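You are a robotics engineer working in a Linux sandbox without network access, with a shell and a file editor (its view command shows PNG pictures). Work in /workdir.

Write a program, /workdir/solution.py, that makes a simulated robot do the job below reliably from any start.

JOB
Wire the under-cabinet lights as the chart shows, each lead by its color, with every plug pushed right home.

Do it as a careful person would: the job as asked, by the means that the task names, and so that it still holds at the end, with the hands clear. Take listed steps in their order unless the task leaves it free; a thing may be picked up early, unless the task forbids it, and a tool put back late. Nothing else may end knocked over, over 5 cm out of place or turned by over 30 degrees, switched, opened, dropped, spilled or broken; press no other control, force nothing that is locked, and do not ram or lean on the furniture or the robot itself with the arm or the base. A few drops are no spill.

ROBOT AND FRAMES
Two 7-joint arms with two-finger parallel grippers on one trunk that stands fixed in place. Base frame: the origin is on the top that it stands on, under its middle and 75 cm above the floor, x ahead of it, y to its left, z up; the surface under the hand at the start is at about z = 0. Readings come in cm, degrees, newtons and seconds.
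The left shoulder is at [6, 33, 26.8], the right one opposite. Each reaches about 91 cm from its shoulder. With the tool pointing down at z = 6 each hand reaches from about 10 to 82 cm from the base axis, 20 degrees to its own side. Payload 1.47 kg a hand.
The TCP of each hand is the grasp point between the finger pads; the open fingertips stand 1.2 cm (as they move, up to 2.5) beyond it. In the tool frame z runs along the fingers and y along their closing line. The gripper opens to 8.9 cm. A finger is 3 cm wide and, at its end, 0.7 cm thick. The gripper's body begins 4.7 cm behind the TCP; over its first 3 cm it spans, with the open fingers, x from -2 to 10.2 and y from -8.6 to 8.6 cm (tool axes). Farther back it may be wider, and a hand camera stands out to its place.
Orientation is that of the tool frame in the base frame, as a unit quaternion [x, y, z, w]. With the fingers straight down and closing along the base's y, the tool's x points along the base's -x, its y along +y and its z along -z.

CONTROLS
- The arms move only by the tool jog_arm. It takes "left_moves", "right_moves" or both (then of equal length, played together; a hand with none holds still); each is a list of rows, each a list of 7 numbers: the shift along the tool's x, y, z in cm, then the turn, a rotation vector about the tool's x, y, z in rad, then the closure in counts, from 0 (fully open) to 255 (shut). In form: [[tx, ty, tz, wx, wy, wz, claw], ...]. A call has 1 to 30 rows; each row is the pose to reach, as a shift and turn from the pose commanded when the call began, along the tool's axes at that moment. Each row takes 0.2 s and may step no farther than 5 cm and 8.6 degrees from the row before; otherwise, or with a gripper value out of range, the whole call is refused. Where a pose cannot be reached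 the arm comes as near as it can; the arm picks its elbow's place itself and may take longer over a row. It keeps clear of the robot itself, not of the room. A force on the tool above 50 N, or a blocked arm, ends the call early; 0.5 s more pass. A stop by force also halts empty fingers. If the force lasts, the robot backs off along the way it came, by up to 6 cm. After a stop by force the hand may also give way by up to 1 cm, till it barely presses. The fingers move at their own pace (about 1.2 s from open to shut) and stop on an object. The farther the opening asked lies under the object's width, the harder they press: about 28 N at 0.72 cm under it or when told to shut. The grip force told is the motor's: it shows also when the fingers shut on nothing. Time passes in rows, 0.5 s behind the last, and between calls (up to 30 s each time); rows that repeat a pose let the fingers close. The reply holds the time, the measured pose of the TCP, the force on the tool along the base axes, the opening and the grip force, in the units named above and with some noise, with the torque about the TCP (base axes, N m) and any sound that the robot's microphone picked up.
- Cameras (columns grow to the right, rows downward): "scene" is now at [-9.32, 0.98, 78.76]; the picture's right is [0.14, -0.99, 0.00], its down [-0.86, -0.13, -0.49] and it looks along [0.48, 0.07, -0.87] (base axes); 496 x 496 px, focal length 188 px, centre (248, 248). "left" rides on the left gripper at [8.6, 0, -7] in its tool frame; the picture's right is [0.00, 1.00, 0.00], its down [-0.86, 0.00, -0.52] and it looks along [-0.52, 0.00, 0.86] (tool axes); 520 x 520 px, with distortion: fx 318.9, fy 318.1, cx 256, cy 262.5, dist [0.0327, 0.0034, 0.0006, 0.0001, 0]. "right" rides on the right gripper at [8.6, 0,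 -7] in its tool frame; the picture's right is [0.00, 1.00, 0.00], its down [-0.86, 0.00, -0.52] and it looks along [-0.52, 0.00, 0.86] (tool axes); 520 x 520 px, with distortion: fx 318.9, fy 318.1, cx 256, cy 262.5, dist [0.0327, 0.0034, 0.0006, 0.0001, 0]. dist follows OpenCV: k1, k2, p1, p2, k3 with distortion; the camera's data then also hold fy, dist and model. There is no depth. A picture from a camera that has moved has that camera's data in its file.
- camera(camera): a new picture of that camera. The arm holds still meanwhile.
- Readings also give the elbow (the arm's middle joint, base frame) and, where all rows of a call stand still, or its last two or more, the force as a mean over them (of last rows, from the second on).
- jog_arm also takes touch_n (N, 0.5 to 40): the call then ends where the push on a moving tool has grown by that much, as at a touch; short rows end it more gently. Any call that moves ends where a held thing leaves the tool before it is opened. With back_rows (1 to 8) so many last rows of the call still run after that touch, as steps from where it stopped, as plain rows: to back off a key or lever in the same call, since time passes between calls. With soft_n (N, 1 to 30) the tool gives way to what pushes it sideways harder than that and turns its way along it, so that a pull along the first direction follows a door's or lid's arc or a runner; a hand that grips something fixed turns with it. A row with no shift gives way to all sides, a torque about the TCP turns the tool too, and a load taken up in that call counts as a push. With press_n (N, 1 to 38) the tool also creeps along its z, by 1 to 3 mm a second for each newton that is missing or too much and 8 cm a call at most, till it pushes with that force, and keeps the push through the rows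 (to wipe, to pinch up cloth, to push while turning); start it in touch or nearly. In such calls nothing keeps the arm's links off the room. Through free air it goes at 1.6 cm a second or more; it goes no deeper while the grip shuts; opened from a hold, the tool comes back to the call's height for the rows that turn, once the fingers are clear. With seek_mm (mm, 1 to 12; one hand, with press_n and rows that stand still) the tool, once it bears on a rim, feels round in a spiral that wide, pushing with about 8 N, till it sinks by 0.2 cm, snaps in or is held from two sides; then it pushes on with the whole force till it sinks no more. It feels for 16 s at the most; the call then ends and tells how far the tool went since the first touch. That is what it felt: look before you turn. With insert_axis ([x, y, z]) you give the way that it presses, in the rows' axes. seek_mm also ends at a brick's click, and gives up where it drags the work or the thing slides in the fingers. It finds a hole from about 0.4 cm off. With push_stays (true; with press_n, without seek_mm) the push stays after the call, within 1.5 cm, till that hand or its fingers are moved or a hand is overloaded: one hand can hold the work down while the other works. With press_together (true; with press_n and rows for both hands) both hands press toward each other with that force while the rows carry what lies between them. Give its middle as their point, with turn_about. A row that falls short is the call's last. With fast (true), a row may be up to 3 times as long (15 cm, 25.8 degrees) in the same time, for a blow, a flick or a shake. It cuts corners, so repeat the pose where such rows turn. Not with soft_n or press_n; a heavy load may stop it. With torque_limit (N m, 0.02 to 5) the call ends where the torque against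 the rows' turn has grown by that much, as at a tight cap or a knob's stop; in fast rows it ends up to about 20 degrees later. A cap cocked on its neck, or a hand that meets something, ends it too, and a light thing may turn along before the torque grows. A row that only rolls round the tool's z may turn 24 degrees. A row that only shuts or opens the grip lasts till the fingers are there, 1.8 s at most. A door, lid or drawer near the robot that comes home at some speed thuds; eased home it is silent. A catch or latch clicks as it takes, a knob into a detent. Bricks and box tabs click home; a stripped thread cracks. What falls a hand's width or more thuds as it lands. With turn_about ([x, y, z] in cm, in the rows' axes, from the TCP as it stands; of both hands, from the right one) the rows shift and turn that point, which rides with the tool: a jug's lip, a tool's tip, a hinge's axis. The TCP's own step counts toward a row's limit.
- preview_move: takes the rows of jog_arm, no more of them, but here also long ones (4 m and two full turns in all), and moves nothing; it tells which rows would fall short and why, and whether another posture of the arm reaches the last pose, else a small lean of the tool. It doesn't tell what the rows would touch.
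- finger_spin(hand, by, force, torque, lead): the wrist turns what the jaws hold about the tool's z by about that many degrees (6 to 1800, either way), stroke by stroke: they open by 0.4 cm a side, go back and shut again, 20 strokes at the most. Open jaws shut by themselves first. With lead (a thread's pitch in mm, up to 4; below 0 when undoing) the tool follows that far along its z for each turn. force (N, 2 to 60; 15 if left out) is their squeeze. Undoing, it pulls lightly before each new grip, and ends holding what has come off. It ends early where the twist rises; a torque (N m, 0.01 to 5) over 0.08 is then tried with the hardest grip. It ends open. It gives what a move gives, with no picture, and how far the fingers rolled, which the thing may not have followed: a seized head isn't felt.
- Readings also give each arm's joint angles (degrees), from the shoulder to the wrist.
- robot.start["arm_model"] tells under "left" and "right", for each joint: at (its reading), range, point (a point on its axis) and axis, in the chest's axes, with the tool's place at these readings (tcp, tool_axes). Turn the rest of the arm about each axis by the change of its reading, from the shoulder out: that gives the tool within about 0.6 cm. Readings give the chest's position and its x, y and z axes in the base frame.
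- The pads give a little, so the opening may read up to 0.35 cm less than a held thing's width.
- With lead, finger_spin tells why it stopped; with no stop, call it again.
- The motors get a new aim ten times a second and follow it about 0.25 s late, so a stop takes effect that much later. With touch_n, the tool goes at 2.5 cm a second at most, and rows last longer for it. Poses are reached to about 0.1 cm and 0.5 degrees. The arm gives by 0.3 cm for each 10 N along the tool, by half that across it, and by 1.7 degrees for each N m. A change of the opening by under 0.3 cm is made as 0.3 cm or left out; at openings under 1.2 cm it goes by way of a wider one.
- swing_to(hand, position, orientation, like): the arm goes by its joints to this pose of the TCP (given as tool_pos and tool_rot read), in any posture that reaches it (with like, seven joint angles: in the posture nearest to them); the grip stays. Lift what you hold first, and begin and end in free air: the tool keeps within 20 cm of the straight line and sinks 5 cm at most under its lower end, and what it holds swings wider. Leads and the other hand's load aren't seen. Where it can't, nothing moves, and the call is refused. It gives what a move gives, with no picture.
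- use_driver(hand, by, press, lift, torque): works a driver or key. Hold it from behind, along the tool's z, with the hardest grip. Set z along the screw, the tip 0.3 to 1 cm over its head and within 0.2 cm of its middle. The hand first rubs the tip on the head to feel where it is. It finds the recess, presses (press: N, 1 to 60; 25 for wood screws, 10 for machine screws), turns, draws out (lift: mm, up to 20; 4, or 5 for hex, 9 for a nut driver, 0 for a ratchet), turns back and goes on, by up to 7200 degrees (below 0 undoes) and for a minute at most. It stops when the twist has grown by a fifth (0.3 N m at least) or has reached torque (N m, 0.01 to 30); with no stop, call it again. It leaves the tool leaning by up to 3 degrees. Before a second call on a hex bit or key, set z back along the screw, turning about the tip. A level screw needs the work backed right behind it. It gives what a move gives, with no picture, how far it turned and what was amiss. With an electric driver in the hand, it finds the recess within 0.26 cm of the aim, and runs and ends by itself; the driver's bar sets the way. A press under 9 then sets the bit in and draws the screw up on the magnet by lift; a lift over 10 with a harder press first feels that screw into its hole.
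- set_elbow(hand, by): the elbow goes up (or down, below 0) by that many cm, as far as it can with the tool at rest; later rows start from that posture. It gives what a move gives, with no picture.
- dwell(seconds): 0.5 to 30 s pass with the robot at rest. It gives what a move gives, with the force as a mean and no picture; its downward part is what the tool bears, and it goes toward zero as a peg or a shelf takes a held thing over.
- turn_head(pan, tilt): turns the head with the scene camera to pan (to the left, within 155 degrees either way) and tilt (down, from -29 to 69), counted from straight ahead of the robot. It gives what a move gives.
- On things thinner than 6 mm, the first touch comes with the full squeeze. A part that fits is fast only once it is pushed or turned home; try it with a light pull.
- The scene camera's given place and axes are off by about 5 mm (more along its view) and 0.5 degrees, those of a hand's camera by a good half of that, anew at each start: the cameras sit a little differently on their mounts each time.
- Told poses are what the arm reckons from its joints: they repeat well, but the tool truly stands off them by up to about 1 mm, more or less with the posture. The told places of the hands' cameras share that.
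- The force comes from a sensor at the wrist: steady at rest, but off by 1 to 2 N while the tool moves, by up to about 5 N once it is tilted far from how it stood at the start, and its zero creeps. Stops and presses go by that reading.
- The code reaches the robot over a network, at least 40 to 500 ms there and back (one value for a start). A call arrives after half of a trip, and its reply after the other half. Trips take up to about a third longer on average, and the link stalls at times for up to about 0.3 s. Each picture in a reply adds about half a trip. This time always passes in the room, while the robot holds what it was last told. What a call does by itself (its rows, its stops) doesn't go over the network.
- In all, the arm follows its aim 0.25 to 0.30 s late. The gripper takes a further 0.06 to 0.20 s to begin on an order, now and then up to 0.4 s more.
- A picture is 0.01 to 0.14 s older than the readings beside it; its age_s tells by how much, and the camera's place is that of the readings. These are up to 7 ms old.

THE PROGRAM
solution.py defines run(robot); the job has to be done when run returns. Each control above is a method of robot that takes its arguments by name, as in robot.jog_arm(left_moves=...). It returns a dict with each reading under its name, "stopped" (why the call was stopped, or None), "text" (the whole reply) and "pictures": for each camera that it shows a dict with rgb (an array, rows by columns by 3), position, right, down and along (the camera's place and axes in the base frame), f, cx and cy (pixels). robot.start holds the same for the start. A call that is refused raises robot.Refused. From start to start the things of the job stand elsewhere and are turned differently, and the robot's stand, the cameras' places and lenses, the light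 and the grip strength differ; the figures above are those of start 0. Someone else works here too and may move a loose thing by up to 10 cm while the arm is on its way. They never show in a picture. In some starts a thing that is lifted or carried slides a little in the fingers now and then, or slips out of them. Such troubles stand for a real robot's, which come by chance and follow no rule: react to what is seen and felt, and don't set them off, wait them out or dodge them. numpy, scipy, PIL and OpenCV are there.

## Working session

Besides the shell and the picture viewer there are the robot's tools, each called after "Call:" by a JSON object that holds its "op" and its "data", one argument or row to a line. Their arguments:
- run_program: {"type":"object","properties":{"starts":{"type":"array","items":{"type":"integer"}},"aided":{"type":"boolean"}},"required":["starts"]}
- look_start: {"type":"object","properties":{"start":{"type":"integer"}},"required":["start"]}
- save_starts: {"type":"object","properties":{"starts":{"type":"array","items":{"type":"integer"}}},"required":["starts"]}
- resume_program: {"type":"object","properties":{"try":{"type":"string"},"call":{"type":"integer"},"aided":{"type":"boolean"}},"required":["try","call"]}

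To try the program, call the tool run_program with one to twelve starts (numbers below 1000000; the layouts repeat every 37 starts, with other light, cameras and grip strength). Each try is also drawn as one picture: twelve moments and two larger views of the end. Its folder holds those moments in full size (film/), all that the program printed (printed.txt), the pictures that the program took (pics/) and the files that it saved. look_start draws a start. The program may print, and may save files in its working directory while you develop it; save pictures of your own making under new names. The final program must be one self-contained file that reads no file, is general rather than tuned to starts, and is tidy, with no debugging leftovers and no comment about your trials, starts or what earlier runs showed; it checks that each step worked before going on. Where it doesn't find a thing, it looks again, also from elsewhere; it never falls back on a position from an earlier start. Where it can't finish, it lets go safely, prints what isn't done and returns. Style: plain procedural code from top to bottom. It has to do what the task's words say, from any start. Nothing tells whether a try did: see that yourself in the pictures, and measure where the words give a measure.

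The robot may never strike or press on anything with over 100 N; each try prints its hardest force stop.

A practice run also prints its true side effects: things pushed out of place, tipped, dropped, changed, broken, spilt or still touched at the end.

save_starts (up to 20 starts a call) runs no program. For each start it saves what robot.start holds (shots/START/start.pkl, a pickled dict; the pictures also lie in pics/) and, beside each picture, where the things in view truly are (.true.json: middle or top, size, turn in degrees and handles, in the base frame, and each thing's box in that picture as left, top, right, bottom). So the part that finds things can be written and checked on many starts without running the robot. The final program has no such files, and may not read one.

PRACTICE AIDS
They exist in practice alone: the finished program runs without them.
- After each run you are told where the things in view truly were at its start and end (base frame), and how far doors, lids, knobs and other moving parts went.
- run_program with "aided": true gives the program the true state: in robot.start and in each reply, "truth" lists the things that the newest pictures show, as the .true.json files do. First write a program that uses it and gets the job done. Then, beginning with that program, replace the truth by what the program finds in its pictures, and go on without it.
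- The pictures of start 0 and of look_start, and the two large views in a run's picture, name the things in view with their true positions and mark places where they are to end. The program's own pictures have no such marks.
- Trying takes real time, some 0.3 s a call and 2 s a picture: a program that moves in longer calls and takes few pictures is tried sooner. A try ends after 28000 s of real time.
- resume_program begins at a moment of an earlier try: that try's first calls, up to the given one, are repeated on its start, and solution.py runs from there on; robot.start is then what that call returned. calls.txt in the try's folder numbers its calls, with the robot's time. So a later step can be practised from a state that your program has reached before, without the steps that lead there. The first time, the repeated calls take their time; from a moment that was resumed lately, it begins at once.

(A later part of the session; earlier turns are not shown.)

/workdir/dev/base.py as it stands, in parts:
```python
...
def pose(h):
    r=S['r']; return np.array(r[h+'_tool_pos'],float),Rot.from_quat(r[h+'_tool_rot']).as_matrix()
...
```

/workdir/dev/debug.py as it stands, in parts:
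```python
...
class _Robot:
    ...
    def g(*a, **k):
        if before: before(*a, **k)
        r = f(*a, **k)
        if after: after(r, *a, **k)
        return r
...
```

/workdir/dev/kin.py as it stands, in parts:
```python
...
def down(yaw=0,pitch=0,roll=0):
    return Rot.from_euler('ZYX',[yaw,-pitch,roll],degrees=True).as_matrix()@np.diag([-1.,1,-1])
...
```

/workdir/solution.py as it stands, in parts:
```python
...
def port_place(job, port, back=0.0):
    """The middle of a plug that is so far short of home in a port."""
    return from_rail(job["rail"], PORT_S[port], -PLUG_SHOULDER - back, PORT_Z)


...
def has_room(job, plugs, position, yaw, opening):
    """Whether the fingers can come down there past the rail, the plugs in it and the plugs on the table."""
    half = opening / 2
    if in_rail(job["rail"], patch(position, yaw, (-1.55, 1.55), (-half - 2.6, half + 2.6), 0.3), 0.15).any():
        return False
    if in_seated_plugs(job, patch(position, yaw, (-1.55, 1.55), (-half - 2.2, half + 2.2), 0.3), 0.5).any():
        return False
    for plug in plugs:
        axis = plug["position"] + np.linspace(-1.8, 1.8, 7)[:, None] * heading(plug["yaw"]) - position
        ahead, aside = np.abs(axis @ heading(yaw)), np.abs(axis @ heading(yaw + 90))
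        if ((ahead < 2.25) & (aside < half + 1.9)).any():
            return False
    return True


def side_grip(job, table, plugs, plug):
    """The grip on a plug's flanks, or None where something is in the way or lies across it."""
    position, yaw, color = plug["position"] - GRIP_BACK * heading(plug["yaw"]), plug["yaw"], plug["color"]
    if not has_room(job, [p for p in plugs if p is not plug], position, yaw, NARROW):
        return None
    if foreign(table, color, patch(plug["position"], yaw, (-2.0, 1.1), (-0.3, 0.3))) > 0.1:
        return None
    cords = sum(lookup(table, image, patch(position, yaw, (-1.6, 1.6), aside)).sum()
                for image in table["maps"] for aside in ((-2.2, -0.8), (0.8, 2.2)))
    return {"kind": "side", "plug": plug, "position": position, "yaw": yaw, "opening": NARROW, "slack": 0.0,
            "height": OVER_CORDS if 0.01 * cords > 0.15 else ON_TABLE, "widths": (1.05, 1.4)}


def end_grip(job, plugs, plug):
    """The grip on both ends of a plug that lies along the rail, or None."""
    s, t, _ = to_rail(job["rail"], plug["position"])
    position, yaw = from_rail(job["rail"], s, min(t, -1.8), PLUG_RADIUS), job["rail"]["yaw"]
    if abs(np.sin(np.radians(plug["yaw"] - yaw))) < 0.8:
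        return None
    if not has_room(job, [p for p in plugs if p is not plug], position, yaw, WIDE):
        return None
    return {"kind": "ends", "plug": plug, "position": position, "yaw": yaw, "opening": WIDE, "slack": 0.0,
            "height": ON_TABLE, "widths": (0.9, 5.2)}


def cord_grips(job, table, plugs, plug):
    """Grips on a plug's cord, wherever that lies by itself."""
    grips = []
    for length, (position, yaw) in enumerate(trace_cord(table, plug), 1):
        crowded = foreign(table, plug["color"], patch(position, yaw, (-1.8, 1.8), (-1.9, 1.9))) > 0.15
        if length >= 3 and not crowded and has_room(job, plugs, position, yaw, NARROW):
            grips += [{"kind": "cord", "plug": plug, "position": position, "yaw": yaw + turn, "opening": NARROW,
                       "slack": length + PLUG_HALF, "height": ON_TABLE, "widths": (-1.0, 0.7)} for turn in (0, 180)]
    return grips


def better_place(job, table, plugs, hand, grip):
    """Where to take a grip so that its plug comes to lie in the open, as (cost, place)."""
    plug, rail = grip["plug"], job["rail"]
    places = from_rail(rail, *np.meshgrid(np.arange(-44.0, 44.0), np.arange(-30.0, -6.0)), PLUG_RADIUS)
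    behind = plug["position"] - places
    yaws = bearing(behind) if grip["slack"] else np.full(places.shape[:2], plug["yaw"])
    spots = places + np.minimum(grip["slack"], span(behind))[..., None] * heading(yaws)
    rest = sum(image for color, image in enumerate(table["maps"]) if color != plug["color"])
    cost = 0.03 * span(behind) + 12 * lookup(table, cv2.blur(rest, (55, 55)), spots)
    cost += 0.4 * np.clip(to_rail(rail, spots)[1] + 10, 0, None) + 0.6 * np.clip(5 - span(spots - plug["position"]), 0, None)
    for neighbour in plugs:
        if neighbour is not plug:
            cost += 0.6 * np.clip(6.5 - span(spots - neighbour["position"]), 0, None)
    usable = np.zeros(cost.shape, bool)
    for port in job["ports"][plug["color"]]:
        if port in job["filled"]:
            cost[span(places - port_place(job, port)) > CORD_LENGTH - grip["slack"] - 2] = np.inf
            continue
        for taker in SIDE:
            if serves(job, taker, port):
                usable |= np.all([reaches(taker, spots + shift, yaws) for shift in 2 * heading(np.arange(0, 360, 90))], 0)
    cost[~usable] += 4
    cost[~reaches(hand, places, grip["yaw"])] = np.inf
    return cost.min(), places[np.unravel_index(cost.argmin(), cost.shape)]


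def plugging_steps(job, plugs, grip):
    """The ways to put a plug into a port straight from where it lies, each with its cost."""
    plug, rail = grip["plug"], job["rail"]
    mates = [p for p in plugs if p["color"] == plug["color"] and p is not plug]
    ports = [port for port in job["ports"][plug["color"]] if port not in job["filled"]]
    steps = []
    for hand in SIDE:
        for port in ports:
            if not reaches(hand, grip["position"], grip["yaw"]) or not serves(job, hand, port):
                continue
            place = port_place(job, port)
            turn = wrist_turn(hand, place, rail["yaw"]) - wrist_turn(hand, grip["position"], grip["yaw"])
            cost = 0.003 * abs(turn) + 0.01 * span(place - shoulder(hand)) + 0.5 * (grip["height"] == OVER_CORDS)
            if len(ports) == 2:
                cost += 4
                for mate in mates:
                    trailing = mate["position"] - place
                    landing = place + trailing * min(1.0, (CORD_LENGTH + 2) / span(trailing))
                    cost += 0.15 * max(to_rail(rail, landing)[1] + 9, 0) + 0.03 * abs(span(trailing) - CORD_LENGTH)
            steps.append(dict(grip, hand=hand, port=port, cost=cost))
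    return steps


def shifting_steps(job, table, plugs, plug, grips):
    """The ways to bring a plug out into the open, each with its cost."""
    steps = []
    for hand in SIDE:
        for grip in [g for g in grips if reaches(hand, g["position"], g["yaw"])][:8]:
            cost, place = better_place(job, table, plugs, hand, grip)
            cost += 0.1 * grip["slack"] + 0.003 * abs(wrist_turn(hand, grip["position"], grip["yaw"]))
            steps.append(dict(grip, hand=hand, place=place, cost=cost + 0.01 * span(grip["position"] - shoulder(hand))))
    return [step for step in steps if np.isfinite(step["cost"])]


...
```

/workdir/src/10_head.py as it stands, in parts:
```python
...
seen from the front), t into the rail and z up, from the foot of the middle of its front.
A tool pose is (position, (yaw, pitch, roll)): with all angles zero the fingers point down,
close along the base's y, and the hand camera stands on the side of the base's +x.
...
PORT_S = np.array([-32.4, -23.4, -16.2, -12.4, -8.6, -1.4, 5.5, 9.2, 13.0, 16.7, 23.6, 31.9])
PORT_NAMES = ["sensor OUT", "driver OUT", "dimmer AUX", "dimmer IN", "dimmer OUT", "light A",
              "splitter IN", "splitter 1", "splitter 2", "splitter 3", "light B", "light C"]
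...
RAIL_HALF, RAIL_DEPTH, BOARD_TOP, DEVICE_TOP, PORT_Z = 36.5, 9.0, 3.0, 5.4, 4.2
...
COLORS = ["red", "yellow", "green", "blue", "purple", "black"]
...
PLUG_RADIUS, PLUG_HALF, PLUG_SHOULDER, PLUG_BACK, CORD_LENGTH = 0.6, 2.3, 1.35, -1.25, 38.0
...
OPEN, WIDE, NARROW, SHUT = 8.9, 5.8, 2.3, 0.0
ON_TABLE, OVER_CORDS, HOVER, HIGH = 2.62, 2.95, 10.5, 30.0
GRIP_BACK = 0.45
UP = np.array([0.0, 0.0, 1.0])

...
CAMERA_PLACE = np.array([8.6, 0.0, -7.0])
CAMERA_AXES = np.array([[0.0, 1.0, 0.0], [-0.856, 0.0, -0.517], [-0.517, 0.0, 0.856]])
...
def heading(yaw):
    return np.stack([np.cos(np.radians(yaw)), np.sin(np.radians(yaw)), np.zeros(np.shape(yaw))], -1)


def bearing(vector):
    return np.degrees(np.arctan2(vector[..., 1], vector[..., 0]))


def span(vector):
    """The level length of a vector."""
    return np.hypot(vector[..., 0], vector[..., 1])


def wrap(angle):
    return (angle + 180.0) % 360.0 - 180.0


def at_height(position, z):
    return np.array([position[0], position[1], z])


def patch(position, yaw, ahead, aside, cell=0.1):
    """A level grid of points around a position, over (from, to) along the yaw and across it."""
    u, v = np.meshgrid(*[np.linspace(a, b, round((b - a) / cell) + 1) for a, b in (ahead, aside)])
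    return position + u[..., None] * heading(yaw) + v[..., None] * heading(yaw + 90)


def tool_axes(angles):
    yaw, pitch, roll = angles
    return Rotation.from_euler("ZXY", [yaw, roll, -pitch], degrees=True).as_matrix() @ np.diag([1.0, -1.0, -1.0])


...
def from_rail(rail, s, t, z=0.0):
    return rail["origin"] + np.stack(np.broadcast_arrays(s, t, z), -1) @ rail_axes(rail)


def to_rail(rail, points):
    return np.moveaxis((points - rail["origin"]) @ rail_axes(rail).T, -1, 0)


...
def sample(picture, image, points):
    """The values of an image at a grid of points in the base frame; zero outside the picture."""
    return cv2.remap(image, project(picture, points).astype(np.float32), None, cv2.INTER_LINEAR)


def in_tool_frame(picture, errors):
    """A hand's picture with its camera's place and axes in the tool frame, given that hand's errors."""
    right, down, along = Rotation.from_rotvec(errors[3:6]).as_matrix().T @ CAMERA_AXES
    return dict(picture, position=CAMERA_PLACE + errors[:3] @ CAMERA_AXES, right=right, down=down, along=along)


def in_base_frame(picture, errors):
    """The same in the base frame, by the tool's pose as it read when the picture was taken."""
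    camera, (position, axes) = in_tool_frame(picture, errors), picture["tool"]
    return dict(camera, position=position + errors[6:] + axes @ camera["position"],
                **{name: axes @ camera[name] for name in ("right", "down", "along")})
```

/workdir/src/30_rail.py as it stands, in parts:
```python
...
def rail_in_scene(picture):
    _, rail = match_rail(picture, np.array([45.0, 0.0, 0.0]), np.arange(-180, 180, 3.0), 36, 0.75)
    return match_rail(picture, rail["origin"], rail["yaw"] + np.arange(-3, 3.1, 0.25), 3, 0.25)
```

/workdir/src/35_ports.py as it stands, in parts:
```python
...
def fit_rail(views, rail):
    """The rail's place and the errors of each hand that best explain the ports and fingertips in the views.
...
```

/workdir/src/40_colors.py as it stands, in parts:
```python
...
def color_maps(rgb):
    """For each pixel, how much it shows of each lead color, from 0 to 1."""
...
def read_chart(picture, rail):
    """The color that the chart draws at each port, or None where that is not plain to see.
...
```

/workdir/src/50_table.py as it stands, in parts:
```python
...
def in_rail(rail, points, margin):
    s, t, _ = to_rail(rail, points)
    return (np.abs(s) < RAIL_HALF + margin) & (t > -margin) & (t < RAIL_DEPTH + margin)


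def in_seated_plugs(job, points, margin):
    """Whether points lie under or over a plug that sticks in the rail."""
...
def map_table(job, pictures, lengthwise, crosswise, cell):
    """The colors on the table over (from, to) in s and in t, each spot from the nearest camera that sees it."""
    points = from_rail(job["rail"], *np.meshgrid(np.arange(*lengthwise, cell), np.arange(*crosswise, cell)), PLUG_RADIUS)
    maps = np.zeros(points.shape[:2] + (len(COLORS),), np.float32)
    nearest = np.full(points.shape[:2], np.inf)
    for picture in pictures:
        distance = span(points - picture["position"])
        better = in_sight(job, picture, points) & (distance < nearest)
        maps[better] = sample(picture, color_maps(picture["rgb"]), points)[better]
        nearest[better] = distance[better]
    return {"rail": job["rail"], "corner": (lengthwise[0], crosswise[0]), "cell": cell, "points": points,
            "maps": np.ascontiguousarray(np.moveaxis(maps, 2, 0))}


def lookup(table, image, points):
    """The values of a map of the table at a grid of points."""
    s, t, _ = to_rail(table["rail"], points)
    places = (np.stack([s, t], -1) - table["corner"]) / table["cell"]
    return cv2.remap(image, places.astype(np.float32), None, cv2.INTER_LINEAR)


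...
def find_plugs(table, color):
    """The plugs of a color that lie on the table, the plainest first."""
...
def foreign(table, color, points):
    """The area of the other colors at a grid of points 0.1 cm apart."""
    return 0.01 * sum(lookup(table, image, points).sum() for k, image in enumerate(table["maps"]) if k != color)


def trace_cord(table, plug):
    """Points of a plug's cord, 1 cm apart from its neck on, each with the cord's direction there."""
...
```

```bash
cd /workdir; mkdir -p old; cp -r src old/src_010
python3 - <<'E'
p='src/10_head.py'; s=open(p).read()
s=s.replace('''ON_TABLE, OVER_CORDS, HOVER, HIGH = 2.62, 2.95, 10.5, 30.0
GRIP_BACK = 0.45
''','''ON_TABLE, OVER_CORDS, HOVER, HIGH, HANGING = 2.62, 2.95, 13.0, 32.0, 49.0
GRIP_BACK = 0.75
''')
open(p,'w').write(s)
E
cat > src/20_motion.py <<'E'


# ---------------------------------------------------------------- moving

def shoulder(hand):
    return np.array([6.0, 33.0 * SIDE[hand], 0.0])


def other(hand):
    return "right" if hand == "left" else "left"


def wrist_turn(hand, position, yaw):
    """About how far the last joint stands from the middle of its range in such a pose."""
    return wrap(yaw - bearing(position - shoulder(hand)))


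def wound(hand, position, yaw):
    """The yaw, counted round as the last joint has to turn for it."""
    return bearing(position - shoulder(hand)) + wrist_turn(hand, position, yaw)


def lean_needed(hand, position):
    """How far the fingers must point outward for the arm to get to a position."""
    upright = np.interp(position[2], [HOVER, HIGH, HANGING], [68.0, 61.0, 48.0])
    return np.clip(2 * (span(position - shoulder(hand)) - upright), 0, 45)


def in_air(hand, position, yaw):
    """A pose at that position, as upright as the arm's length allows."""
    lean, turn = lean_needed(hand, position), np.radians(wrist_turn(hand, position, yaw))
    return position, (yaw, lean * np.cos(turn), -lean * np.sin(turn))


def pose_of(job, hand):
    """The tool's pose as it last read, with the yaw counted round as the last joint is."""
    reading = job["reading"]
    position = reading[hand + "_tool_pos"] + job["errors"][hand][6:]
    axes = Rotation.from_quat(reading[hand + "_tool_rot"]).as_matrix() @ np.diag([1.0, -1.0, -1.0])
    yaw, roll, pitch = Rotation.from_matrix(axes).as_euler("ZXY", degrees=True)
    rough = bearing(position - shoulder(hand)) + SIDE[hand] * reading[hand + "_joint angles"][6]
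    return position, np.array([rough + wrap(yaw - rough), -pitch, roll])


def row(start, pose, opening):
    axes = tool_axes(start[1])
    turn = Rotation.from_matrix(axes.T @ tool_axes(pose[1])).as_rotvec()
    claw = {OPEN: 0, SHUT: 255}.get(opening, 250 - 27.9 * opening)
    return [float(x) for x in (*(axes.T @ (pose[0] - start[0])), *turn, claw)]


def between(hand, start, goal, share):
    """A pose on the straight way, bent round the shoulder where it would pass close under it."""
    position = start[0] + share * (goal[0] - start[0])
    outward = (position - shoulder(hand)) * [1, 1, 0]
    least = min(span(start[0] - shoulder(hand)), span(goal[0] - shoulder(hand)), 32.0)
    return position + outward * max(least / span(outward) - 1, 0), start[1] + share * (goal[1] - start[1])


def jog(job, goals, step=3.8, hold=0, within=1.5, **options):
    """Take one hand or both to their poses. Tells whether they got there unhindered."""
    for _ in range(4):
        starts = {hand: pose_of(job, hand) for hand in goals}
        count = np.ceil(max(max(np.linalg.norm(goals[hand][0] - starts[hand][0]) / step,
                                np.abs(goals[hand][1] - starts[hand][1]).sum() / 8.3, 1) for hand in goals))
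        shares = np.minimum(np.arange(1, count + hold + 1) / count, 1)[:30]
        ways = {hand: [between(hand, starts[hand], goals[hand], share) for share in shares] for hand in goals}
        moves = {hand + "_moves": [row(starts[hand], pose, job["opening"][hand]) for pose in ways[hand]] for hand in goals}
        try:
            job["reading"] = job["robot"].jog_arm(**moves, **options)
        except job["robot"].Refused:
            return False
        if job["reading"]["stopped"]:
            return False
        if shares[-1] == 1:
            break
    misses = [np.subtract(pose_of(job, hand), goals[hand]) for hand in goals]
    return all(np.linalg.norm(shift) < within and np.abs(wrap(turn)).max() < 2 + within for shift, turn in misses)


def aim(hand, position, angles):
    return np.array(position, float), np.array([wound(hand, position, angles[0]), *angles[1:]])


def move(job, hand, position, angles, **options):
    return jog(job, {hand: aim(hand, position, angles)}, **options)


def slide(job, hand, shift, **options):
    """Shift the tool without turning it."""
    position, angles = pose_of(job, hand)
    return jog(job, {hand: (position + shift, angles)}, **options)


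def rise(job, hand, z, **options):
    """Go straight up to a height, unless the tool is that high already."""
    position, angles = pose_of(job, hand)
    return position[2] > z - 0.5 or jog(job, {hand: (at_height(position, z), angles)}, **options)


def jaws(job, hand, opening):
    """Open or shut the jaws where they are."""
    job["opening"][hand] = opening
    slide(job, hand, 0.0, hold=2)


def straighten(job, hand):
    """Bring the elbow back on top where the arm has wound itself aside. The hand must be high in free air."""
    reading, (position, angles) = job["reading"], pose_of(job, hand)
    like = [-SIDE[hand] * bearing(position - shoulder(hand)), -20, 0, 120, 0, 80, SIDE[hand] * wrist_turn(hand, position, angles[0])]
    if max(abs(reading[hand + "_joint angles"][i] - like[i]) for i in (0, 2, 4)) > 30:
        try:
            job["reading"] = job["robot"].swing_to(hand=hand, position=reading[hand + "_tool_pos"],
                                                   orientation=reading[hand + "_tool_rot"], like=[float(x) for x in like])
        except job["robot"].Refused:
            pass


def park(job, hand):
    """Take a hand out to its own side, or high over the chart if that is there, to leave the table to the other."""
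    behind = to_rail(job["rail"], shoulder(hand))[1] > 0
    turn, z = (5, HIGH + 10) if behind else (45, HIGH)
    rise(job, hand, HIGH)
    return move(job, hand, at_height(shoulder(hand) + 38 * heading(turn * SIDE[hand]), z), (20 * SIDE[hand], 0, 0))


def look(job, hand):
    """A picture of a hand's camera, with the slope below its axis at which the fingers begin."""
    reply = job["robot"].camera(camera=hand)
    tool = np.array(reply[hand + "_tool_pos"]), Rotation.from_quat(reply[hand + "_tool_rot"]).as_matrix()
    picture = dict(reply["pictures"][hand], tool=tool, fingers=0.16 if job["opening"][hand] == OPEN else 0.09)
    return in_base_frame(picture, job["errors"][hand])


def viewing_pose(target, angles, distance, below):
    """The pose in which the hand camera has the target at that distance, so far below its axis."""
    sight = np.cos(np.radians(below)) * CAMERA_AXES[2] + np.sin(np.radians(below)) * CAMERA_AXES[1]
    return target - tool_axes(angles) @ (CAMERA_PLACE + distance * sight), angles
E
python3 - <<'E'
p='/workdir/src/50_table.py'; s=open(p).read()
s=s.replace('''    return {"rail": job["rail"], "corner": (lengthwise[0], crosswise[0]), "cell": cell, "points": points,
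            "maps": np.ascontiguousarray(np.moveaxis(maps, 2, 0))}''','''    return {"rail": job["rail"], "corner": (lengthwise[0], crosswise[0]), "cell": cell, "points": points,
            "seen": np.isfinite(nearest).astype(np.float32), "maps": np.ascontiguousarray(np.moveaxis(maps, 2, 0))}''')
s+='''

def clutter(table, color):
    """A map of how crowded the table is by the leads of the other colors; what is out of sight counts as crowded."""
    others = table["maps"].sum(0) - table["maps"][color] + 0.15 * (1 - table["seen"])
    return cv2.GaussianBlur(others, (0, 0), 2.2 / table["cell"], borderType=cv2.BORDER_REPLICATE)


# ---------------------------------------------------------------- a plug in the hand or in its port

def plug_in_hand(pictures, errors, expected):
    """The middle of the held plug in the tool frame, and how far its nose is tipped up.

    The rims of its body are fitted to what is dark in all the pictures, which leaves out the cords below.
    """
    camera = in_tool_frame(pictures[0], errors)
    shade = np.max([picture["rgb"].min(2) for picture in pictures], 0).astype(np.float32)
    shade = np.log(cv2.GaussianBlur(shade, (0, 0), 0.7) + 100)
    around = np.radians(np.outer([1, -1], np.r_[np.linspace(35, 90, 7), np.linspace(125, 142, 5)]).ravel())
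    along = np.where(np.abs(around) < 2, 1.3, -1.2)
    ahead, deep, pitch = [grid.reshape(-1, 1) for grid in np.meshgrid(
        expected[0] + np.arange(-0.9, 1.6, 0.06), expected[2] + np.arange(-1.1, 0.4, 0.075), np.arange(-24, 30, 1.5))]
    cos, sin = np.cos(np.radians(pitch)), np.sin(np.radians(pitch))
    shades = []
    for offset in (0.04, -0.04):
        u, v, w = along + 0.6 * offset * np.sign(along), (0.58 + offset) * np.sin(around), (0.58 + offset) * np.cos(around)
        shades.append(sample(camera, shade, np.stack(np.broadcast_arrays(ahead + u * cos + w * sin, v, deep - u * sin + w * cos), -1)))
    contrast = (np.clip(shades[0] - shades[1], 0, None) ** 0.6).mean(1, keepdims=True)
    unlikely = 0.25 * np.hypot(ahead - expected[0], deep - expected[2] + 1.3 * np.abs(sin)) + 0.015 * np.minimum(np.abs(pitch), 4)
    best = (contrast / max(contrast.max(), 1e-6) - unlikely).argmax()
    return np.array([ahead[best, 0], 0.0, deep[best, 0]]), pitch[best, 0]


def seated_fronts(job, pictures):
    """For each filled port that shows its plug, the t of that plug's shoulder, by the nearest picture."""
    maps, fronts = [color_maps(picture["rgb"]) for picture in pictures], {}
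    t, s = np.meshgrid(np.arange(-2.0, 0.8, 0.05), np.arange(-0.9, 0.91, 0.05))
    for port in job["filled"]:
        points = from_rail(job["rail"], PORT_S[port] + s, t, PORT_Z)
        nearest = np.argmin([span(points[0, 0] - picture["position"]) for picture in pictures])
        shown = cv2.blur(sample(pictures[nearest], maps[nearest], points)[..., job["wiring"][port]], (1, 15))
        across = shown[:, :16].mean(1)
        if across.max() > 0.6:
            middle = round(np.flatnonzero(across > 0.9 * across.max()).mean())
            fronts[port] = t[0, 16] + 0.05 * np.minimum.accumulate(np.clip(shown[middle, 16:] / across.max(), 0, 1)).sum()
    return fronts
'''
open(p,'w').write(s)
E
cat > src/60_plan.py <<'E'


# ---------------------------------------------------------------- grips

def reaches(hand, position, yaw):
    """Whether a hand can stand upright at such places, clear of the robot's feet."""
    radius = span(position - shoulder(hand))
    good = (radius > 25) & (radius < 69) & (np.abs(wrist_turn(hand, position, yaw)) < 160)
    for foot in (shoulder("left"), shoulder("right"), np.zeros(3)):
        good = good & (span(position - foot) > 18) & (span(position + 9 * heading(yaw) - foot) > 16)
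    return good


def port_place(job, port, back=0.0):
    """The middle of a plug that is so far short of home in a port."""
    return from_rail(job["rail"], PORT_S[port], -PLUG_SHOULDER - back, PORT_Z)


def port_roll(job, hand, port):
    """How far a hand must roll about the plug to get to a far port."""
    place = port_place(job, port)
    return -1.15 * lean_needed(hand, place) * np.sign(wrist_turn(hand, place, job["rail"]["yaw"]))


def serves(job, hand, port):
    """Whether a hand can push a plug into a port."""
    place, roll = port_place(job, port), abs(port_roll(job, hand, port))
    turn = abs(wrist_turn(hand, place, job["rail"]["yaw"]))
    return span(place - shoulder(hand)) > 25 and turn < 160 and (roll < 3 or roll < 36 and 55 < turn < 125)


def ports_of(job, color):
    """The filled and the empty ports of a color."""
    ports = [port for port, wanted in enumerate(job["wiring"]) if wanted == color]
    return [port for port in ports if port in job["filled"]], [port for port in ports if port not in job["filled"]]


def has_room(job, plugs, position, yaw, opening):
    """Whether the fingers can come down there past the rail, the plugs in it and the plugs on the table."""
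    half = opening / 2
    if in_rail(job["rail"], patch(position, yaw, (-1.55, 1.55), (-half - 2.6, half + 2.6), 0.3), 0.15).any():
        return False
    if in_seated_plugs(job, patch(position, yaw, (-1.55, 1.55), (-half - 2.2, half + 2.2), 0.3), 0.5).any():
        return False
    for plug in plugs:
        axis = plug["position"] + np.linspace(-1.8, 1.8, 7)[:, None] * heading(plug["yaw"]) - position
        ahead, aside = np.abs(axis @ heading(yaw)), np.abs(axis @ heading(yaw + 90))
        if ((ahead < 2.25) & (aside < half + 1.9)).any():
            return False
    return True


def side_grip(job, table, plugs, plug):
    """The grip on a plug's flanks, or None where something is in the way or lies across it."""
    position, yaw, color = plug["position"] - GRIP_BACK * heading(plug["yaw"]), plug["yaw"], plug["color"]
    if not has_room(job, [p for p in plugs if p is not plug], position, yaw, NARROW):
        return None
    if foreign(table, color, patch(plug["position"], yaw, (-2.0, 1.1), (-0.3, 0.3))) > 0.1:
        return None
    cords = sum(lookup(table, image, patch(position, yaw, (-1.6, 1.6), aside)).sum()
                for image in table["maps"] for aside in ((-2.1, -0.8), (0.8, 2.1)))
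    return {"kind": "side", "plug": plug, "position": position, "yaw": yaw, "opening": NARROW, "slack": 0.0,
            "height": OVER_CORDS if 0.01 * cords > 0.15 else ON_TABLE, "widths": PLUG_WIDTHS}


def end_grip(job, plugs, plug):
    """The grip on both ends of a plug that lies along the rail, or None."""
    s, t, _ = to_rail(job["rail"], plug["position"])
    position, yaw = from_rail(job["rail"], s, min(t, -1.8), PLUG_RADIUS), job["rail"]["yaw"]
    if abs(np.sin(np.radians(plug["yaw"] - yaw))) < 0.8:
        return None
    if not has_room(job, [p for p in plugs if p is not plug], position, yaw, WIDE):
        return None
    return {"kind": "ends", "plug": plug, "position": position, "yaw": yaw, "opening": WIDE, "slack": 0.0,
            "height": ON_TABLE, "widths": (0.9, 5.2)}


def cord_grips(job, table, plugs, plug):
    """Grips on a plug's cord, wherever that lies by itself."""
    grips = []
    for length, (position, yaw) in enumerate(trace_cord(table, plug), 1):
        crowded = foreign(table, plug["color"], patch(position, yaw, (-1.8, 1.8), (-1.9, 1.9))) > 0.15
        if length >= 3 and not crowded and has_room(job, plugs, position, yaw, NARROW):
            grips += [{"kind": "cord", "plug": plug, "position": position, "yaw": yaw + turn, "opening": NARROW,
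                       "slack": length + PLUG_HALF, "height": ON_TABLE, "widths": (0.1, 0.7)} for turn in (0, 180)]
    return grips


def seated_grip(job, port):
    """The grip on a plug in its port."""
    plug = {"color": job["wiring"][port], "position": port_place(job, port), "yaw": job["rail"]["yaw"]}
    return {"kind": "seated", "plug": plug, "position": port_place(job, port, GRIP_BACK), "yaw": plug["yaw"],
            "opening": NARROW, "slack": 0.0, "height": ON_TABLE, "widths": PLUG_WIDTHS}


# ---------------------------------------------------------------- choosing the next step

def finishing_cost(job, hand, position, yaw, first, second):
    """The cost of taking a lead's last plug from such places to its port; bending the cord to a plain U is best."""
    place, facing = port_place(job, second), job["rail"]["yaw"]
    turn = wound(hand, place, facing) - wound(hand, position, yaw)
    plain = 180 * np.sign(second - first) - wrap(yaw - facing - 180)
    cost = 0.003 * np.abs(turn) + 1.0 * (np.abs(turn - plain) > 180) + 0.01 * span(place - shoulder(hand))
    return np.where(reaches(hand, position, yaw) & serves(job, hand, second), cost, np.inf)


def on_table(rail, points):
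    """Whether points lie in the stretch before the rail where leads may be put down."""
    s, t, _ = to_rail(rail, points)
    return (np.abs(s) < 46) & (t > -33) & (np.abs(points[..., 1]) < 50)


def best_landing(job, table, hand, first, second):
    """Where a lead's far end should come to lie while its near end goes into the first port, as (cost, place)."""
    rail = job["rail"]
    yaws = rail["yaw"] + 180 + np.arange(-81.0, 82.0, 3.0)[None]
    spots = at_height(port_place(job, first), PLUG_RADIUS) + LAID_OUT * heading(yaws)
    finishing = [np.min([finishing_cost(job, taker, spots + shift, yaws + turn, first, second) for taker in SIDE], 0)
                 for shift, turn in zip(2.5 * heading(np.arange(0, 360, 90)), (20, -20, -20, 20))]
    radius = span(spots - shoulder(hand))
    cost = np.minimum(finishing, 8).mean(0) + 40 * lookup(table, table["clutter"][job["wiring"][first]], spots)
    cost += 0.4 * np.clip(to_rail(rail, spots)[1] + 12, 0, None) + 0.03 * np.clip(radius - 48, 0, None)
    cost[~on_table(rail, spots) | (radius < 22) | (radius > 66)] = np.inf
    return cost.min(), spots[0, cost.argmin()]


def better_place(job, table, plugs, hand, grip):
    """Where to take a grip so that its plug comes to lie in the open, as (cost, place)."""
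    plug, rail = grip["plug"], job["rail"]
    filled, empty = ports_of(job, plug["color"])
    places = from_rail(rail, *np.meshgrid(np.arange(-44.0, 44.0), np.arange(-31.0, -6.0)), PLUG_RADIUS)
    behind = plug["position"] - places
    yaws = bearing(behind) if grip["slack"] else np.full(places.shape[:2], plug["yaw"])
    spots = places + np.minimum(grip["slack"], span(behind))[..., None] * heading(yaws)
    cost = 0.03 * span(behind) + 20 * lookup(table, table["clutter"][plug["color"]], spots)
    cost += 0.4 * np.clip(to_rail(rail, spots)[1] + 10, 0, None) + 0.6 * np.clip(5 - span(spots - plug["position"]), 0, None)
    for neighbour in plugs:
        if neighbour is not plug:
            cost += 0.6 * np.clip(6.5 - span(spots - neighbour["position"]), 0, None)
    usable = [np.all([reaches(taker, spots + shift, yaws) for shift in 2 * heading(np.arange(0, 360, 90))], 0)
              for taker in SIDE for port in empty if serves(job, taker, port)]
    cost += 4 * ~np.any(usable, 0)
    for port in filled:
        cost[span(places - port_place(job, port)) > CORD_LENGTH - grip["slack"] - 1] = np.inf
    cost[~reaches(hand, places, grip["yaw"]) | ~on_table(rail, places)] = np.inf
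    return cost.min(), places[np.unravel_index(cost.argmin(), cost.shape)]


def plugging_steps(job, table, grip):
    """The ways to put a plug into a port straight from where it lies, each with its cost."""
    filled, empty = ports_of(job, grip["plug"]["color"])
    steps = []
    for hand in SIDE:
        for port in empty:
            if reaches(hand, grip["position"], grip["yaw"]) and serves(job, hand, port):
                if filled:
                    step = {"cost": float(finishing_cost(job, hand, grip["position"], grip["yaw"], filled[0], port))}
                else:
                    cost, landing = best_landing(job, table, hand, port, sum(empty) - port)
                    cost += 0.01 * (span(grip["position"] - shoulder(hand)) + span(port_place(job, port) - shoulder(hand)))
                    step = {"cost": 0.5 * cost, "landing": landing}
                steps.append(dict(grip, **step, hand=hand, port=port))
                steps[-1]["cost"] += 3.5 * (grip["height"] == OVER_CORDS)
    return steps


def shifting_steps(job, table, plugs, grips):
    """The ways to bring a plug out into the open, each with its cost."""
    steps = []
    for hand in SIDE:
        for grip in [g for g in grips if g and reaches(hand, g["position"], g["yaw"])][:8]:
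            cost, place = better_place(job, table, plugs, hand, grip)
            cost += 0.1 * grip["slack"] + 0.003 * abs(wrist_turn(hand, grip["position"], grip["yaw"]))
            steps.append(dict(grip, hand=hand, place=place, cost=1.5 + cost + 0.01 * span(grip["position"] - shoulder(hand))))
    return steps


def replugging_steps(job, table, color):
    """The ways to pull a begun lead out again and lay its far end out anew."""
    filled, empty = ports_of(job, color)
    steps = []
    for hand in SIDE:
        if filled and serves(job, hand, filled[0]):
            cost, landing = best_landing(job, table, hand, filled[0], empty[0])
            steps.append(dict(seated_grip(job, filled[0]), hand=hand, port=filled[0], landing=landing, cost=6 + 0.5 * cost))
    return steps


def setbacks(job, step):
    """How often much the same step has been tried before, and how often that lead has been shifted."""
    earlier = [tried for tried in job["tried"] if tried["plug"]["color"] == step["plug"]["color"] and ("port" in tried) == ("port" in step)]
    alike = sum(tried["kind"] == step["kind"] and span(tried["position"] - step["position"]) < 2.0
                and (1.0 if tried["hand"] == step["hand"] else 0.4) for tried in earlier)
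    return alike + (0 if "port" in step else 0.4 * len(earlier))


def choose_step(job, table, plugs):
    """First free the leads that are cornered at the rail, then finish a begun lead, then begin the nearest to the rail."""
    table["clutter"] = [clutter(table, color) for color in range(len(COLORS))]
    depths, steps = -to_rail(job["rail"], table["points"])[1], []
    for color, shown in enumerate(table["maps"]):
        filled, empty = ports_of(job, color)
        if not empty:
            continue
        ends = [(plug, side_grip(job, table, plugs, plug)) for plug in plugs if plug["color"] == color]
        ways = [step for _, side in ends if side for step in plugging_steps(job, table, side)]
        depth = (shown * depths).sum() / max(shown.sum(), 1)
        rank = 0 if filled else 10 + 0.3 * depth
        if not any(step["height"] == ON_TABLE and step["cost"] < 5 and not setbacks(job, step) for step in ways):
            if not filled and not any(side for _, side in ends) and depth < 8:
                rank = -5
            for plug, side in ends:
                whole = side or (end_grip(job, plugs, plug) if in_rail(job["rail"], plug["position"], 5.0) else None)
                ways += shifting_steps(job, table, plugs, [whole] + cord_grips(job, table, plugs, plug))
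            ways += replugging_steps(job, table, color)
        steps += [dict(step, cost=step["cost"] + rank + 3 * setbacks(job, step)) for step in ways if setbacks(job, step) < 4]
    step = min((step for step in steps if np.isfinite(step["cost"])), key=lambda step: step["cost"], default=None)
    if step and "place" not in step:
        step["place"] = better_place(job, table, plugs, step["hand"], step)[1]
    return step
E
cat > src/70_act.py <<'E'


# ---------------------------------------------------------------- handling a plug

def look_closer(job, step):
    """Hover over a step's grip and work it out anew from a close picture; None if it is no longer there."""
    hand, plug = step["hand"], step["plug"]
    job["opening"][hand] = step["opening"]
    s, t, _ = to_rail(job["rail"], step["position"])
    beyond = to_rail(job["rail"], step["position"] + CAMERA_PLACE[0] * heading(step["yaw"]))[1] - max(t, -4.0)
    over = step["position"] - max(beyond, 0.0) * heading(job["rail"]["yaw"])
    if not move(job, hand, at_height(over, HOVER + 0.5), (step["yaw"], 0, 0), hold=2):
        return None
    table = map_table(job, [look(job, hand)], (s - 7, s + 7), (t - 7, t + 7), 0.05)
    if step["kind"] == "cord":
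        across = patch(step["position"], step["yaw"], (-1.2, 1.2), (-0.9, 0.9))
        weights = lookup(table, table["maps"][plug["color"]], across)
        if 0.01 * weights.sum() < 0.5:
            return None
        return dict(step, position=(across * weights[..., None]).sum((0, 1)) / weights.sum())
    plugs = [p for color in range(len(COLORS)) for p in find_plugs(table, color)]
    for seen in plugs:
        if seen["color"] == plug["color"] and span(seen["position"] - plug["position"]) < 2.0:
            if abs(wrap(seen["yaw"] - plug["yaw"])) < 25:
                return side_grip(job, table, plugs, seen) if step["kind"] == "side" else end_grip(job, plugs, seen)
    return None


def holds(job, hand, widths=PLUG_WIDTHS):
    return widths[0] < job["reading"][hand + "_grip_width"] < widths[1]


def take(job, hand, grip):
    """Come down on a grip by touch and shut the jaws. Tells whether they hold what they should."""
    position, angles = grip["position"], (grip["yaw"], 0, 0)
    if not (move(job, hand, at_height(position, 9.0), angles)
            and move(job, hand, at_height(position, 4.5), angles, step=1.5, touch_n=6, within=0.3)):
        return False
    if not move(job, hand, at_height(position, grip["height"]), angles, step=0.3, touch_n=3.5):
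        if pose_of(job, hand)[0][2] > OVER_CORDS + 0.15:
            return False
    jaws(job, hand, SHUT)
    grip["height"] = pose_of(job, hand)[0][2]
    return holds(job, hand, grip["widths"])


def let_go(job, hand, opening=NARROW):
    """Open the jaws a little and draw the fingers back."""
    if job["opening"][hand] == SHUT:
        jaws(job, hand, opening)
    position, angles = pose_of(job, hand)
    if position[2] < HOVER - 1:
        slide(job, hand, (position[2] - HOVER) * tool_axes(angles)[:, 2])


def put_down(job, step, grip):
    """Take what is held to the step's open place, lower it till it lies on the table, and let go."""
    hand, angles = step["hand"], (grip["yaw"], 0, 0)
    if holds(job, hand, grip["widths"]) and rise(job, hand, grip["height"] + 2.0, touch_n=10):
        z = min(pose_of(job, hand)[0][2], HOVER)
        move(job, hand, at_height(step["place"], z), angles, touch_n=8)
    if holds(job, hand, grip["widths"]):
        slide(job, hand, (grip["height"] + 0.1 - pose_of(job, hand)[0][2]) * UP, step=0.6, touch_n=4)
    let_go(job, hand, grip["opening"])


def port_pose(job, hand, port, back, middle=IN_HAND, pitch=0.0):
    """The pose that has a plug, which sits so in the hand, level and so far short of home in a port."""
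    angles = job["rail"]["yaw"], -np.clip(pitch, -22, 22), port_roll(job, hand, port)
    return port_place(job, port, back) - tool_axes(angles) @ middle, angles


def over_port(job, hand, port, back):
    position, angles = port_pose(job, hand, port, back)
    return position + (position[2] - HOVER) * tool_axes(angles)[:, 2], angles


def take_seated(job, hand, port):
    """Grip the plug that sticks in a port. Tells whether the jaws hold it."""
    job["opening"][hand] = NARROW
    if (move(job, hand, *over_port(job, hand, port, 0.2)) and move(job, hand, *over_port(job, hand, port, 0.2), within=0.3)
            and move(job, hand, *port_pose(job, hand, port, 0.2), step=0.6, touch_n=5)):
        jaws(job, hand, SHUT)
        if holds(job, hand):
            return True
        job["filled"].discard(port)
    return False


def lay_out(job, hand, landing):
    """Lift a lead till it hangs free, and let its far end down onto the landing."""
    rail, (position, angles) = job["rail"], pose_of(job, hand)
    s, t, _ = to_rail(rail, position)
    top = from_rail(rail, s, min(t, -10.0), HANGING)
    top = top + max(span(top - shoulder(hand)) - 62, 0) * heading(bearing(shoulder(hand) - top))
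    above = landing + 4.0 * heading(rail["yaw"])
    return (rise(job, hand, HOVER - 3, touch_n=6) and holds(job, hand)
            and move(job, hand, *in_air(hand, top, angles[0]), touch_n=6, within=4) and holds(job, hand)
            and move(job, hand, *in_air(hand, at_height(above, HANGING), rail["yaw"]), step=2.0, hold=4, within=4)
            and move(job, hand, *in_air(hand, at_height(above, HANGING - 7), rail["yaw"]), step=1.0, within=4) and holds(job, hand))


def press(job, hand, pitch=0.0, **options):
    """Push the held plug along its axis. Tells whether it snapped in."""
    axis = [float(np.cos(np.radians(pitch))), 0.0, -float(np.sin(np.radians(pitch)))]
    slide(job, hand, 0.0, hold=9, press_n=22, insert_axis=axis, **options)
    return "snap" in job["reading"]["text"]


def insert(job, hand, port, grip):
    """Carry the plug to its port, see how it sits in the fingers, and push it home. Tells whether it snapped in."""
    middle = np.array([GRIP_BACK, 0.0, grip["height"] - PLUG_RADIUS])
    if not (rise(job, hand, HOVER - 3, touch_n=6) and move(job, hand, *over_port(job, hand, port, 2.8), touch_n=7)):
        return False
    for _ in range(2):
        pictures = [look(job, hand)]
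        if holds(job, hand) and move(job, hand, *port_pose(job, hand, port, 2.8, middle), step=1.0, touch_n=6):
            seen, pitch = plug_in_hand(pictures + [look(job, hand)], job["errors"][hand], middle)
            move(job, hand, *port_pose(job, hand, port, 1.7, seen, pitch), step=1.0)
            move(job, hand, *port_pose(job, hand, port, 0.3, seen, pitch), step=0.3, touch_n=5)
            if holds(job, hand) and press(job, hand, np.clip(pitch, -22, 22), seek_mm=5):
                return True
            if not holds(job, hand):
                job["filled"].add(port)
                return False
            slide(job, hand, -2.8 * heading(job["rail"]["yaw"]), step=0.5)
        if not (holds(job, hand) and move(job, hand, *over_port(job, hand, port, 2.8), touch_n=8)):
            return False
    return False


def do_step(job, step):
    """Take a plug, then put it into its port or, failing that, down in the open."""
    hand, port = step["hand"], step.get("port")
    job["tried"].append(step)
    park(job, other(hand))
    if step["kind"] == "seated":
        grip, held = step, take_seated(job, hand, port)
        if held:
            job["filled"].discard(port)
            slide(job, hand, -3.0 * heading(job["rail"]["yaw"]), step=0.5, touch_n=25)
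    else:
        grip = look_closer(job, step)
        held = grip is not None and take(job, hand, grip)
    if not held:
        let_go(job, hand, step["opening"])
    elif (port is not None and grip["height"] < step["height"] + 0.23
          and ("landing" not in step or lay_out(job, hand, step["landing"])) and insert(job, hand, port, grip)):
        job["filled"].add(port)
        let_go(job, hand)
    else:
        put_down(job, step, grip)
E
cat > src/80_main.py <<'E'


# ---------------------------------------------------------------- the job

def study_rail(job):
    """Each hand in turn looks at the ports from several sides. Tells whether that has fixed the rail's place."""
    rail, views = job["rail"], {hand: [] for hand in SIDE}
    for hand in SIDE:
        park(job, other(hand))
        s = min(range(-24, 25), key=lambda s: abs(span(from_rail(rail, s, -8.0) - shoulder(hand)) - 46))
        for ds, turn, pitch, distance, below in [(-10, 15, -35, 19, 10), (0, 45, -30, 20, 10), (0, 0, 0, 17, -5),
                                                 (0, -20, -30, 20, 10), (8, 0, -20, 26, 10)]:
            position, angles = viewing_pose(from_rail(rail, s + ds * SIDE[hand], 0.0, PORT_Z),
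                                            (rail["yaw"] + 180 + turn * SIDE[hand], pitch, 0), distance, below)
            if abs(wrist_turn(hand, position, angles[0])) < 168 and move(job, hand, position, angles, hold=2):
                views[hand].append(look(job, hand))
        views[hand].append(look_at_chart(job, hand, 36))
    job["charts"] = {hand: views[hand][-1] for hand in SIDE}
    job["rail"], job["errors"], agreed = fit_rail(views, rail)
    return min(agreed.values()) >= 10


def look_at_chart(job, hand, distance):
    rail = job["rail"]
    move(job, hand, *viewing_pose(from_rail(rail, 0.0, 20.0, 16.0), (rail["yaw"] + 180, -15, 0), distance, 5), hold=1)
    return look(job, hand)


def find_rail(job):
    """Find the rail with the head's camera, looking about if need be, then measure it with the hands' cameras."""
    robot = job["robot"]
    picture = robot.start["pictures"]["scene"]
    for pan in (0, -25, 25, None):
        score, job["rail"] = rail_in_scene(picture)
        if score > 0.45 and study_rail(job):
            return True
        if pan is not None:
            for hand in SIDE:
                rise(job, hand, HANGING - 5)
            job["reading"] = robot.turn_head(pan=pan, tilt=55)
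            picture = robot.camera(camera="scene")["pictures"]["scene"]
    return False


def find_wiring(job):
    """The color that belongs in each port, or None if the chart can't be read from any of several places."""
    for hand, distance in [("left", None), ("right", None), ("right", 31), ("left", 31), ("right", 41), ("left", 41)]:
        if distance:
            park(job, other(hand))
            job["charts"][hand] = look_at_chart(job, hand, distance)
        wiring = read_chart(in_base_frame(job["charts"][hand], job["errors"][hand]), job["rail"])
        if wiring:
            return wiring
    return None


def look_down(job, s, t, z):
    """A picture of each hand from over the table, so far to its own side of the rail's middle."""
    rail = job["rail"]
    job["opening"] = {hand: OPEN for hand in SIDE}
    jog(job, {hand: aim(hand, *in_air(hand, from_rail(rail, -s * SIDE[hand], t, z), rail["yaw"])) for hand in SIDE}, hold=2)
    return [look(job, hand) for hand in SIDE]


def survey(job):
    """Map the table's colors and find the loose plugs, looking again from elsewhere if some are missing."""
    pictures = []
    for hand in SIDE:
        rise(job, hand, HIGH - 6)
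    for s, t in [(22.0, -9.0), (34.0, -17.0)]:
        pictures += look_down(job, s, t, HIGH)
        for hand in SIDE:
            straighten(job, hand)
        job["filled"] = set(seated_fronts(job, pictures[:2]))
        table = map_table(job, pictures, (-55, 55), (-40, 6), 0.1)
        plugs = [plug for color in range(len(COLORS)) for plug in find_plugs(table, color)[:len(ports_of(job, color)[1])]]
        if all(any(plug["color"] == color for plug in plugs) for port, color in enumerate(job["wiring"]) if port not in job["filled"]):
            break
    return table, plugs


def proud_plugs(job):
    """The ports whose plugs stand out farther than the others, seen from close above."""
    rail, pictures = job["rail"], []
    for s in (-24.0, -8.0, 9.0, 26.0):
        position = from_rail(rail, s, -10.0, HOVER + 3)
        hand = min(SIDE, key=lambda hand: span(position - shoulder(hand)))
        park(job, other(hand))
        move(job, hand, *in_air(hand, position, rail["yaw"]), hold=2)
        pictures.append(look(job, hand))
    fronts = seated_fronts(job, pictures)
    usual = np.median([*fronts.values(), 0.0])
    return [port for port in sorted(job["filled"]) if fronts.get(port, -np.inf) < usual - 0.15]


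def reseat(job, port):
    """Take hold of a plug in its port and push it right home. Tells whether that could be done."""
    hand = min((hand for hand in SIDE if serves(job, hand, port)), key=lambda hand: span(port_place(job, port) - shoulder(hand)))
    park(job, other(hand))
    held = take_seated(job, hand, port)
    if held:
        press(job, hand)
    let_go(job, hand)
    return held


def wire(job):
    """Plug the leads in one end after the other. Tells which ports are not right in the end."""
    pushed = set()
    for _ in range(60):
        step = choose_step(job, *survey(job))
        if step:
            do_step(job, step)
            pushed = set()
            continue
        proud = [port for port in proud_plugs(job) if port not in pushed]
        job["doubts"] += 1
        if not proud or job["doubts"] > 4:
            return [port for port in range(len(PORT_S)) if port in proud or port not in job["filled"]]
        pushed |= {port for port in proud if reseat(job, port)}
    return [port for port in range(len(PORT_S)) if port not in job["filled"]]


def run(robot):
    job = {"robot": robot, "reading": robot.start, "opening": {hand: OPEN for hand in SIDE},
           "errors": {hand: np.zeros(9) for hand in SIDE}, "filled": set(), "tried": [], "doubts": 0}
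    if not find_rail(job):
        print("Not done: the rail with the ports was not found, so no lead is plugged in.")
        return
    job["wiring"] = find_wiring(job)
    if job["wiring"] is None:
        print("Not done: the chart could not be read, so no lead is plugged in.")
        return
    wrong = wire(job)
    for hand in SIDE:
        rise(job, hand, HIGH - 6)
    for port in wrong:
        print(f"Not done: the {COLORS[job['wiring'][port]]} lead is not home in {PORT_NAMES[port]}.")
    if not wrong:
        print("All twelve plugs are home as the chart shows.")
E
python3 - <<'E'
p='/workdir/src/10_head.py'; s=open(p).read()
s=s.replace('''GRIP_BACK = 0.75
''','''GRIP_BACK = 0.75
IN_HAND, PLUG_WIDTHS = np.array([GRIP_BACK, 0.0, ON_TABLE - PLUG_RADIUS]), (1.05, 1.4)
LAID_OUT = 36.0
''')
open(p,'w').write(s)
E
cat > dev/t_sc.py <<'E'
exec(open('dev/lib.py').read())
print([round(rail_in_scene(pickle.load(open(f'shots/{k}/start.pkl','rb'))['pictures']['scene'])[0],2) for k in range(37)])
E
python3 dev/t_sc.py
```

```text
[0.7, 0.66, 0.72, 0.7, 0.68, 0.68, 0.67, 0.71, 0.68, 0.72, 0.66, 0.7, 0.67, 0.69, 0.67, 0.68, 0.69, 0.67, 0.69, 0.66, 0.56, 0.67, 0.66, 0.55, 0.66, 0.67, 0.66, 0.67, 0.71, 0.68, 0.72, 0.66, 0.68, 0.69, 0.66, 0.69, 0.66]
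```

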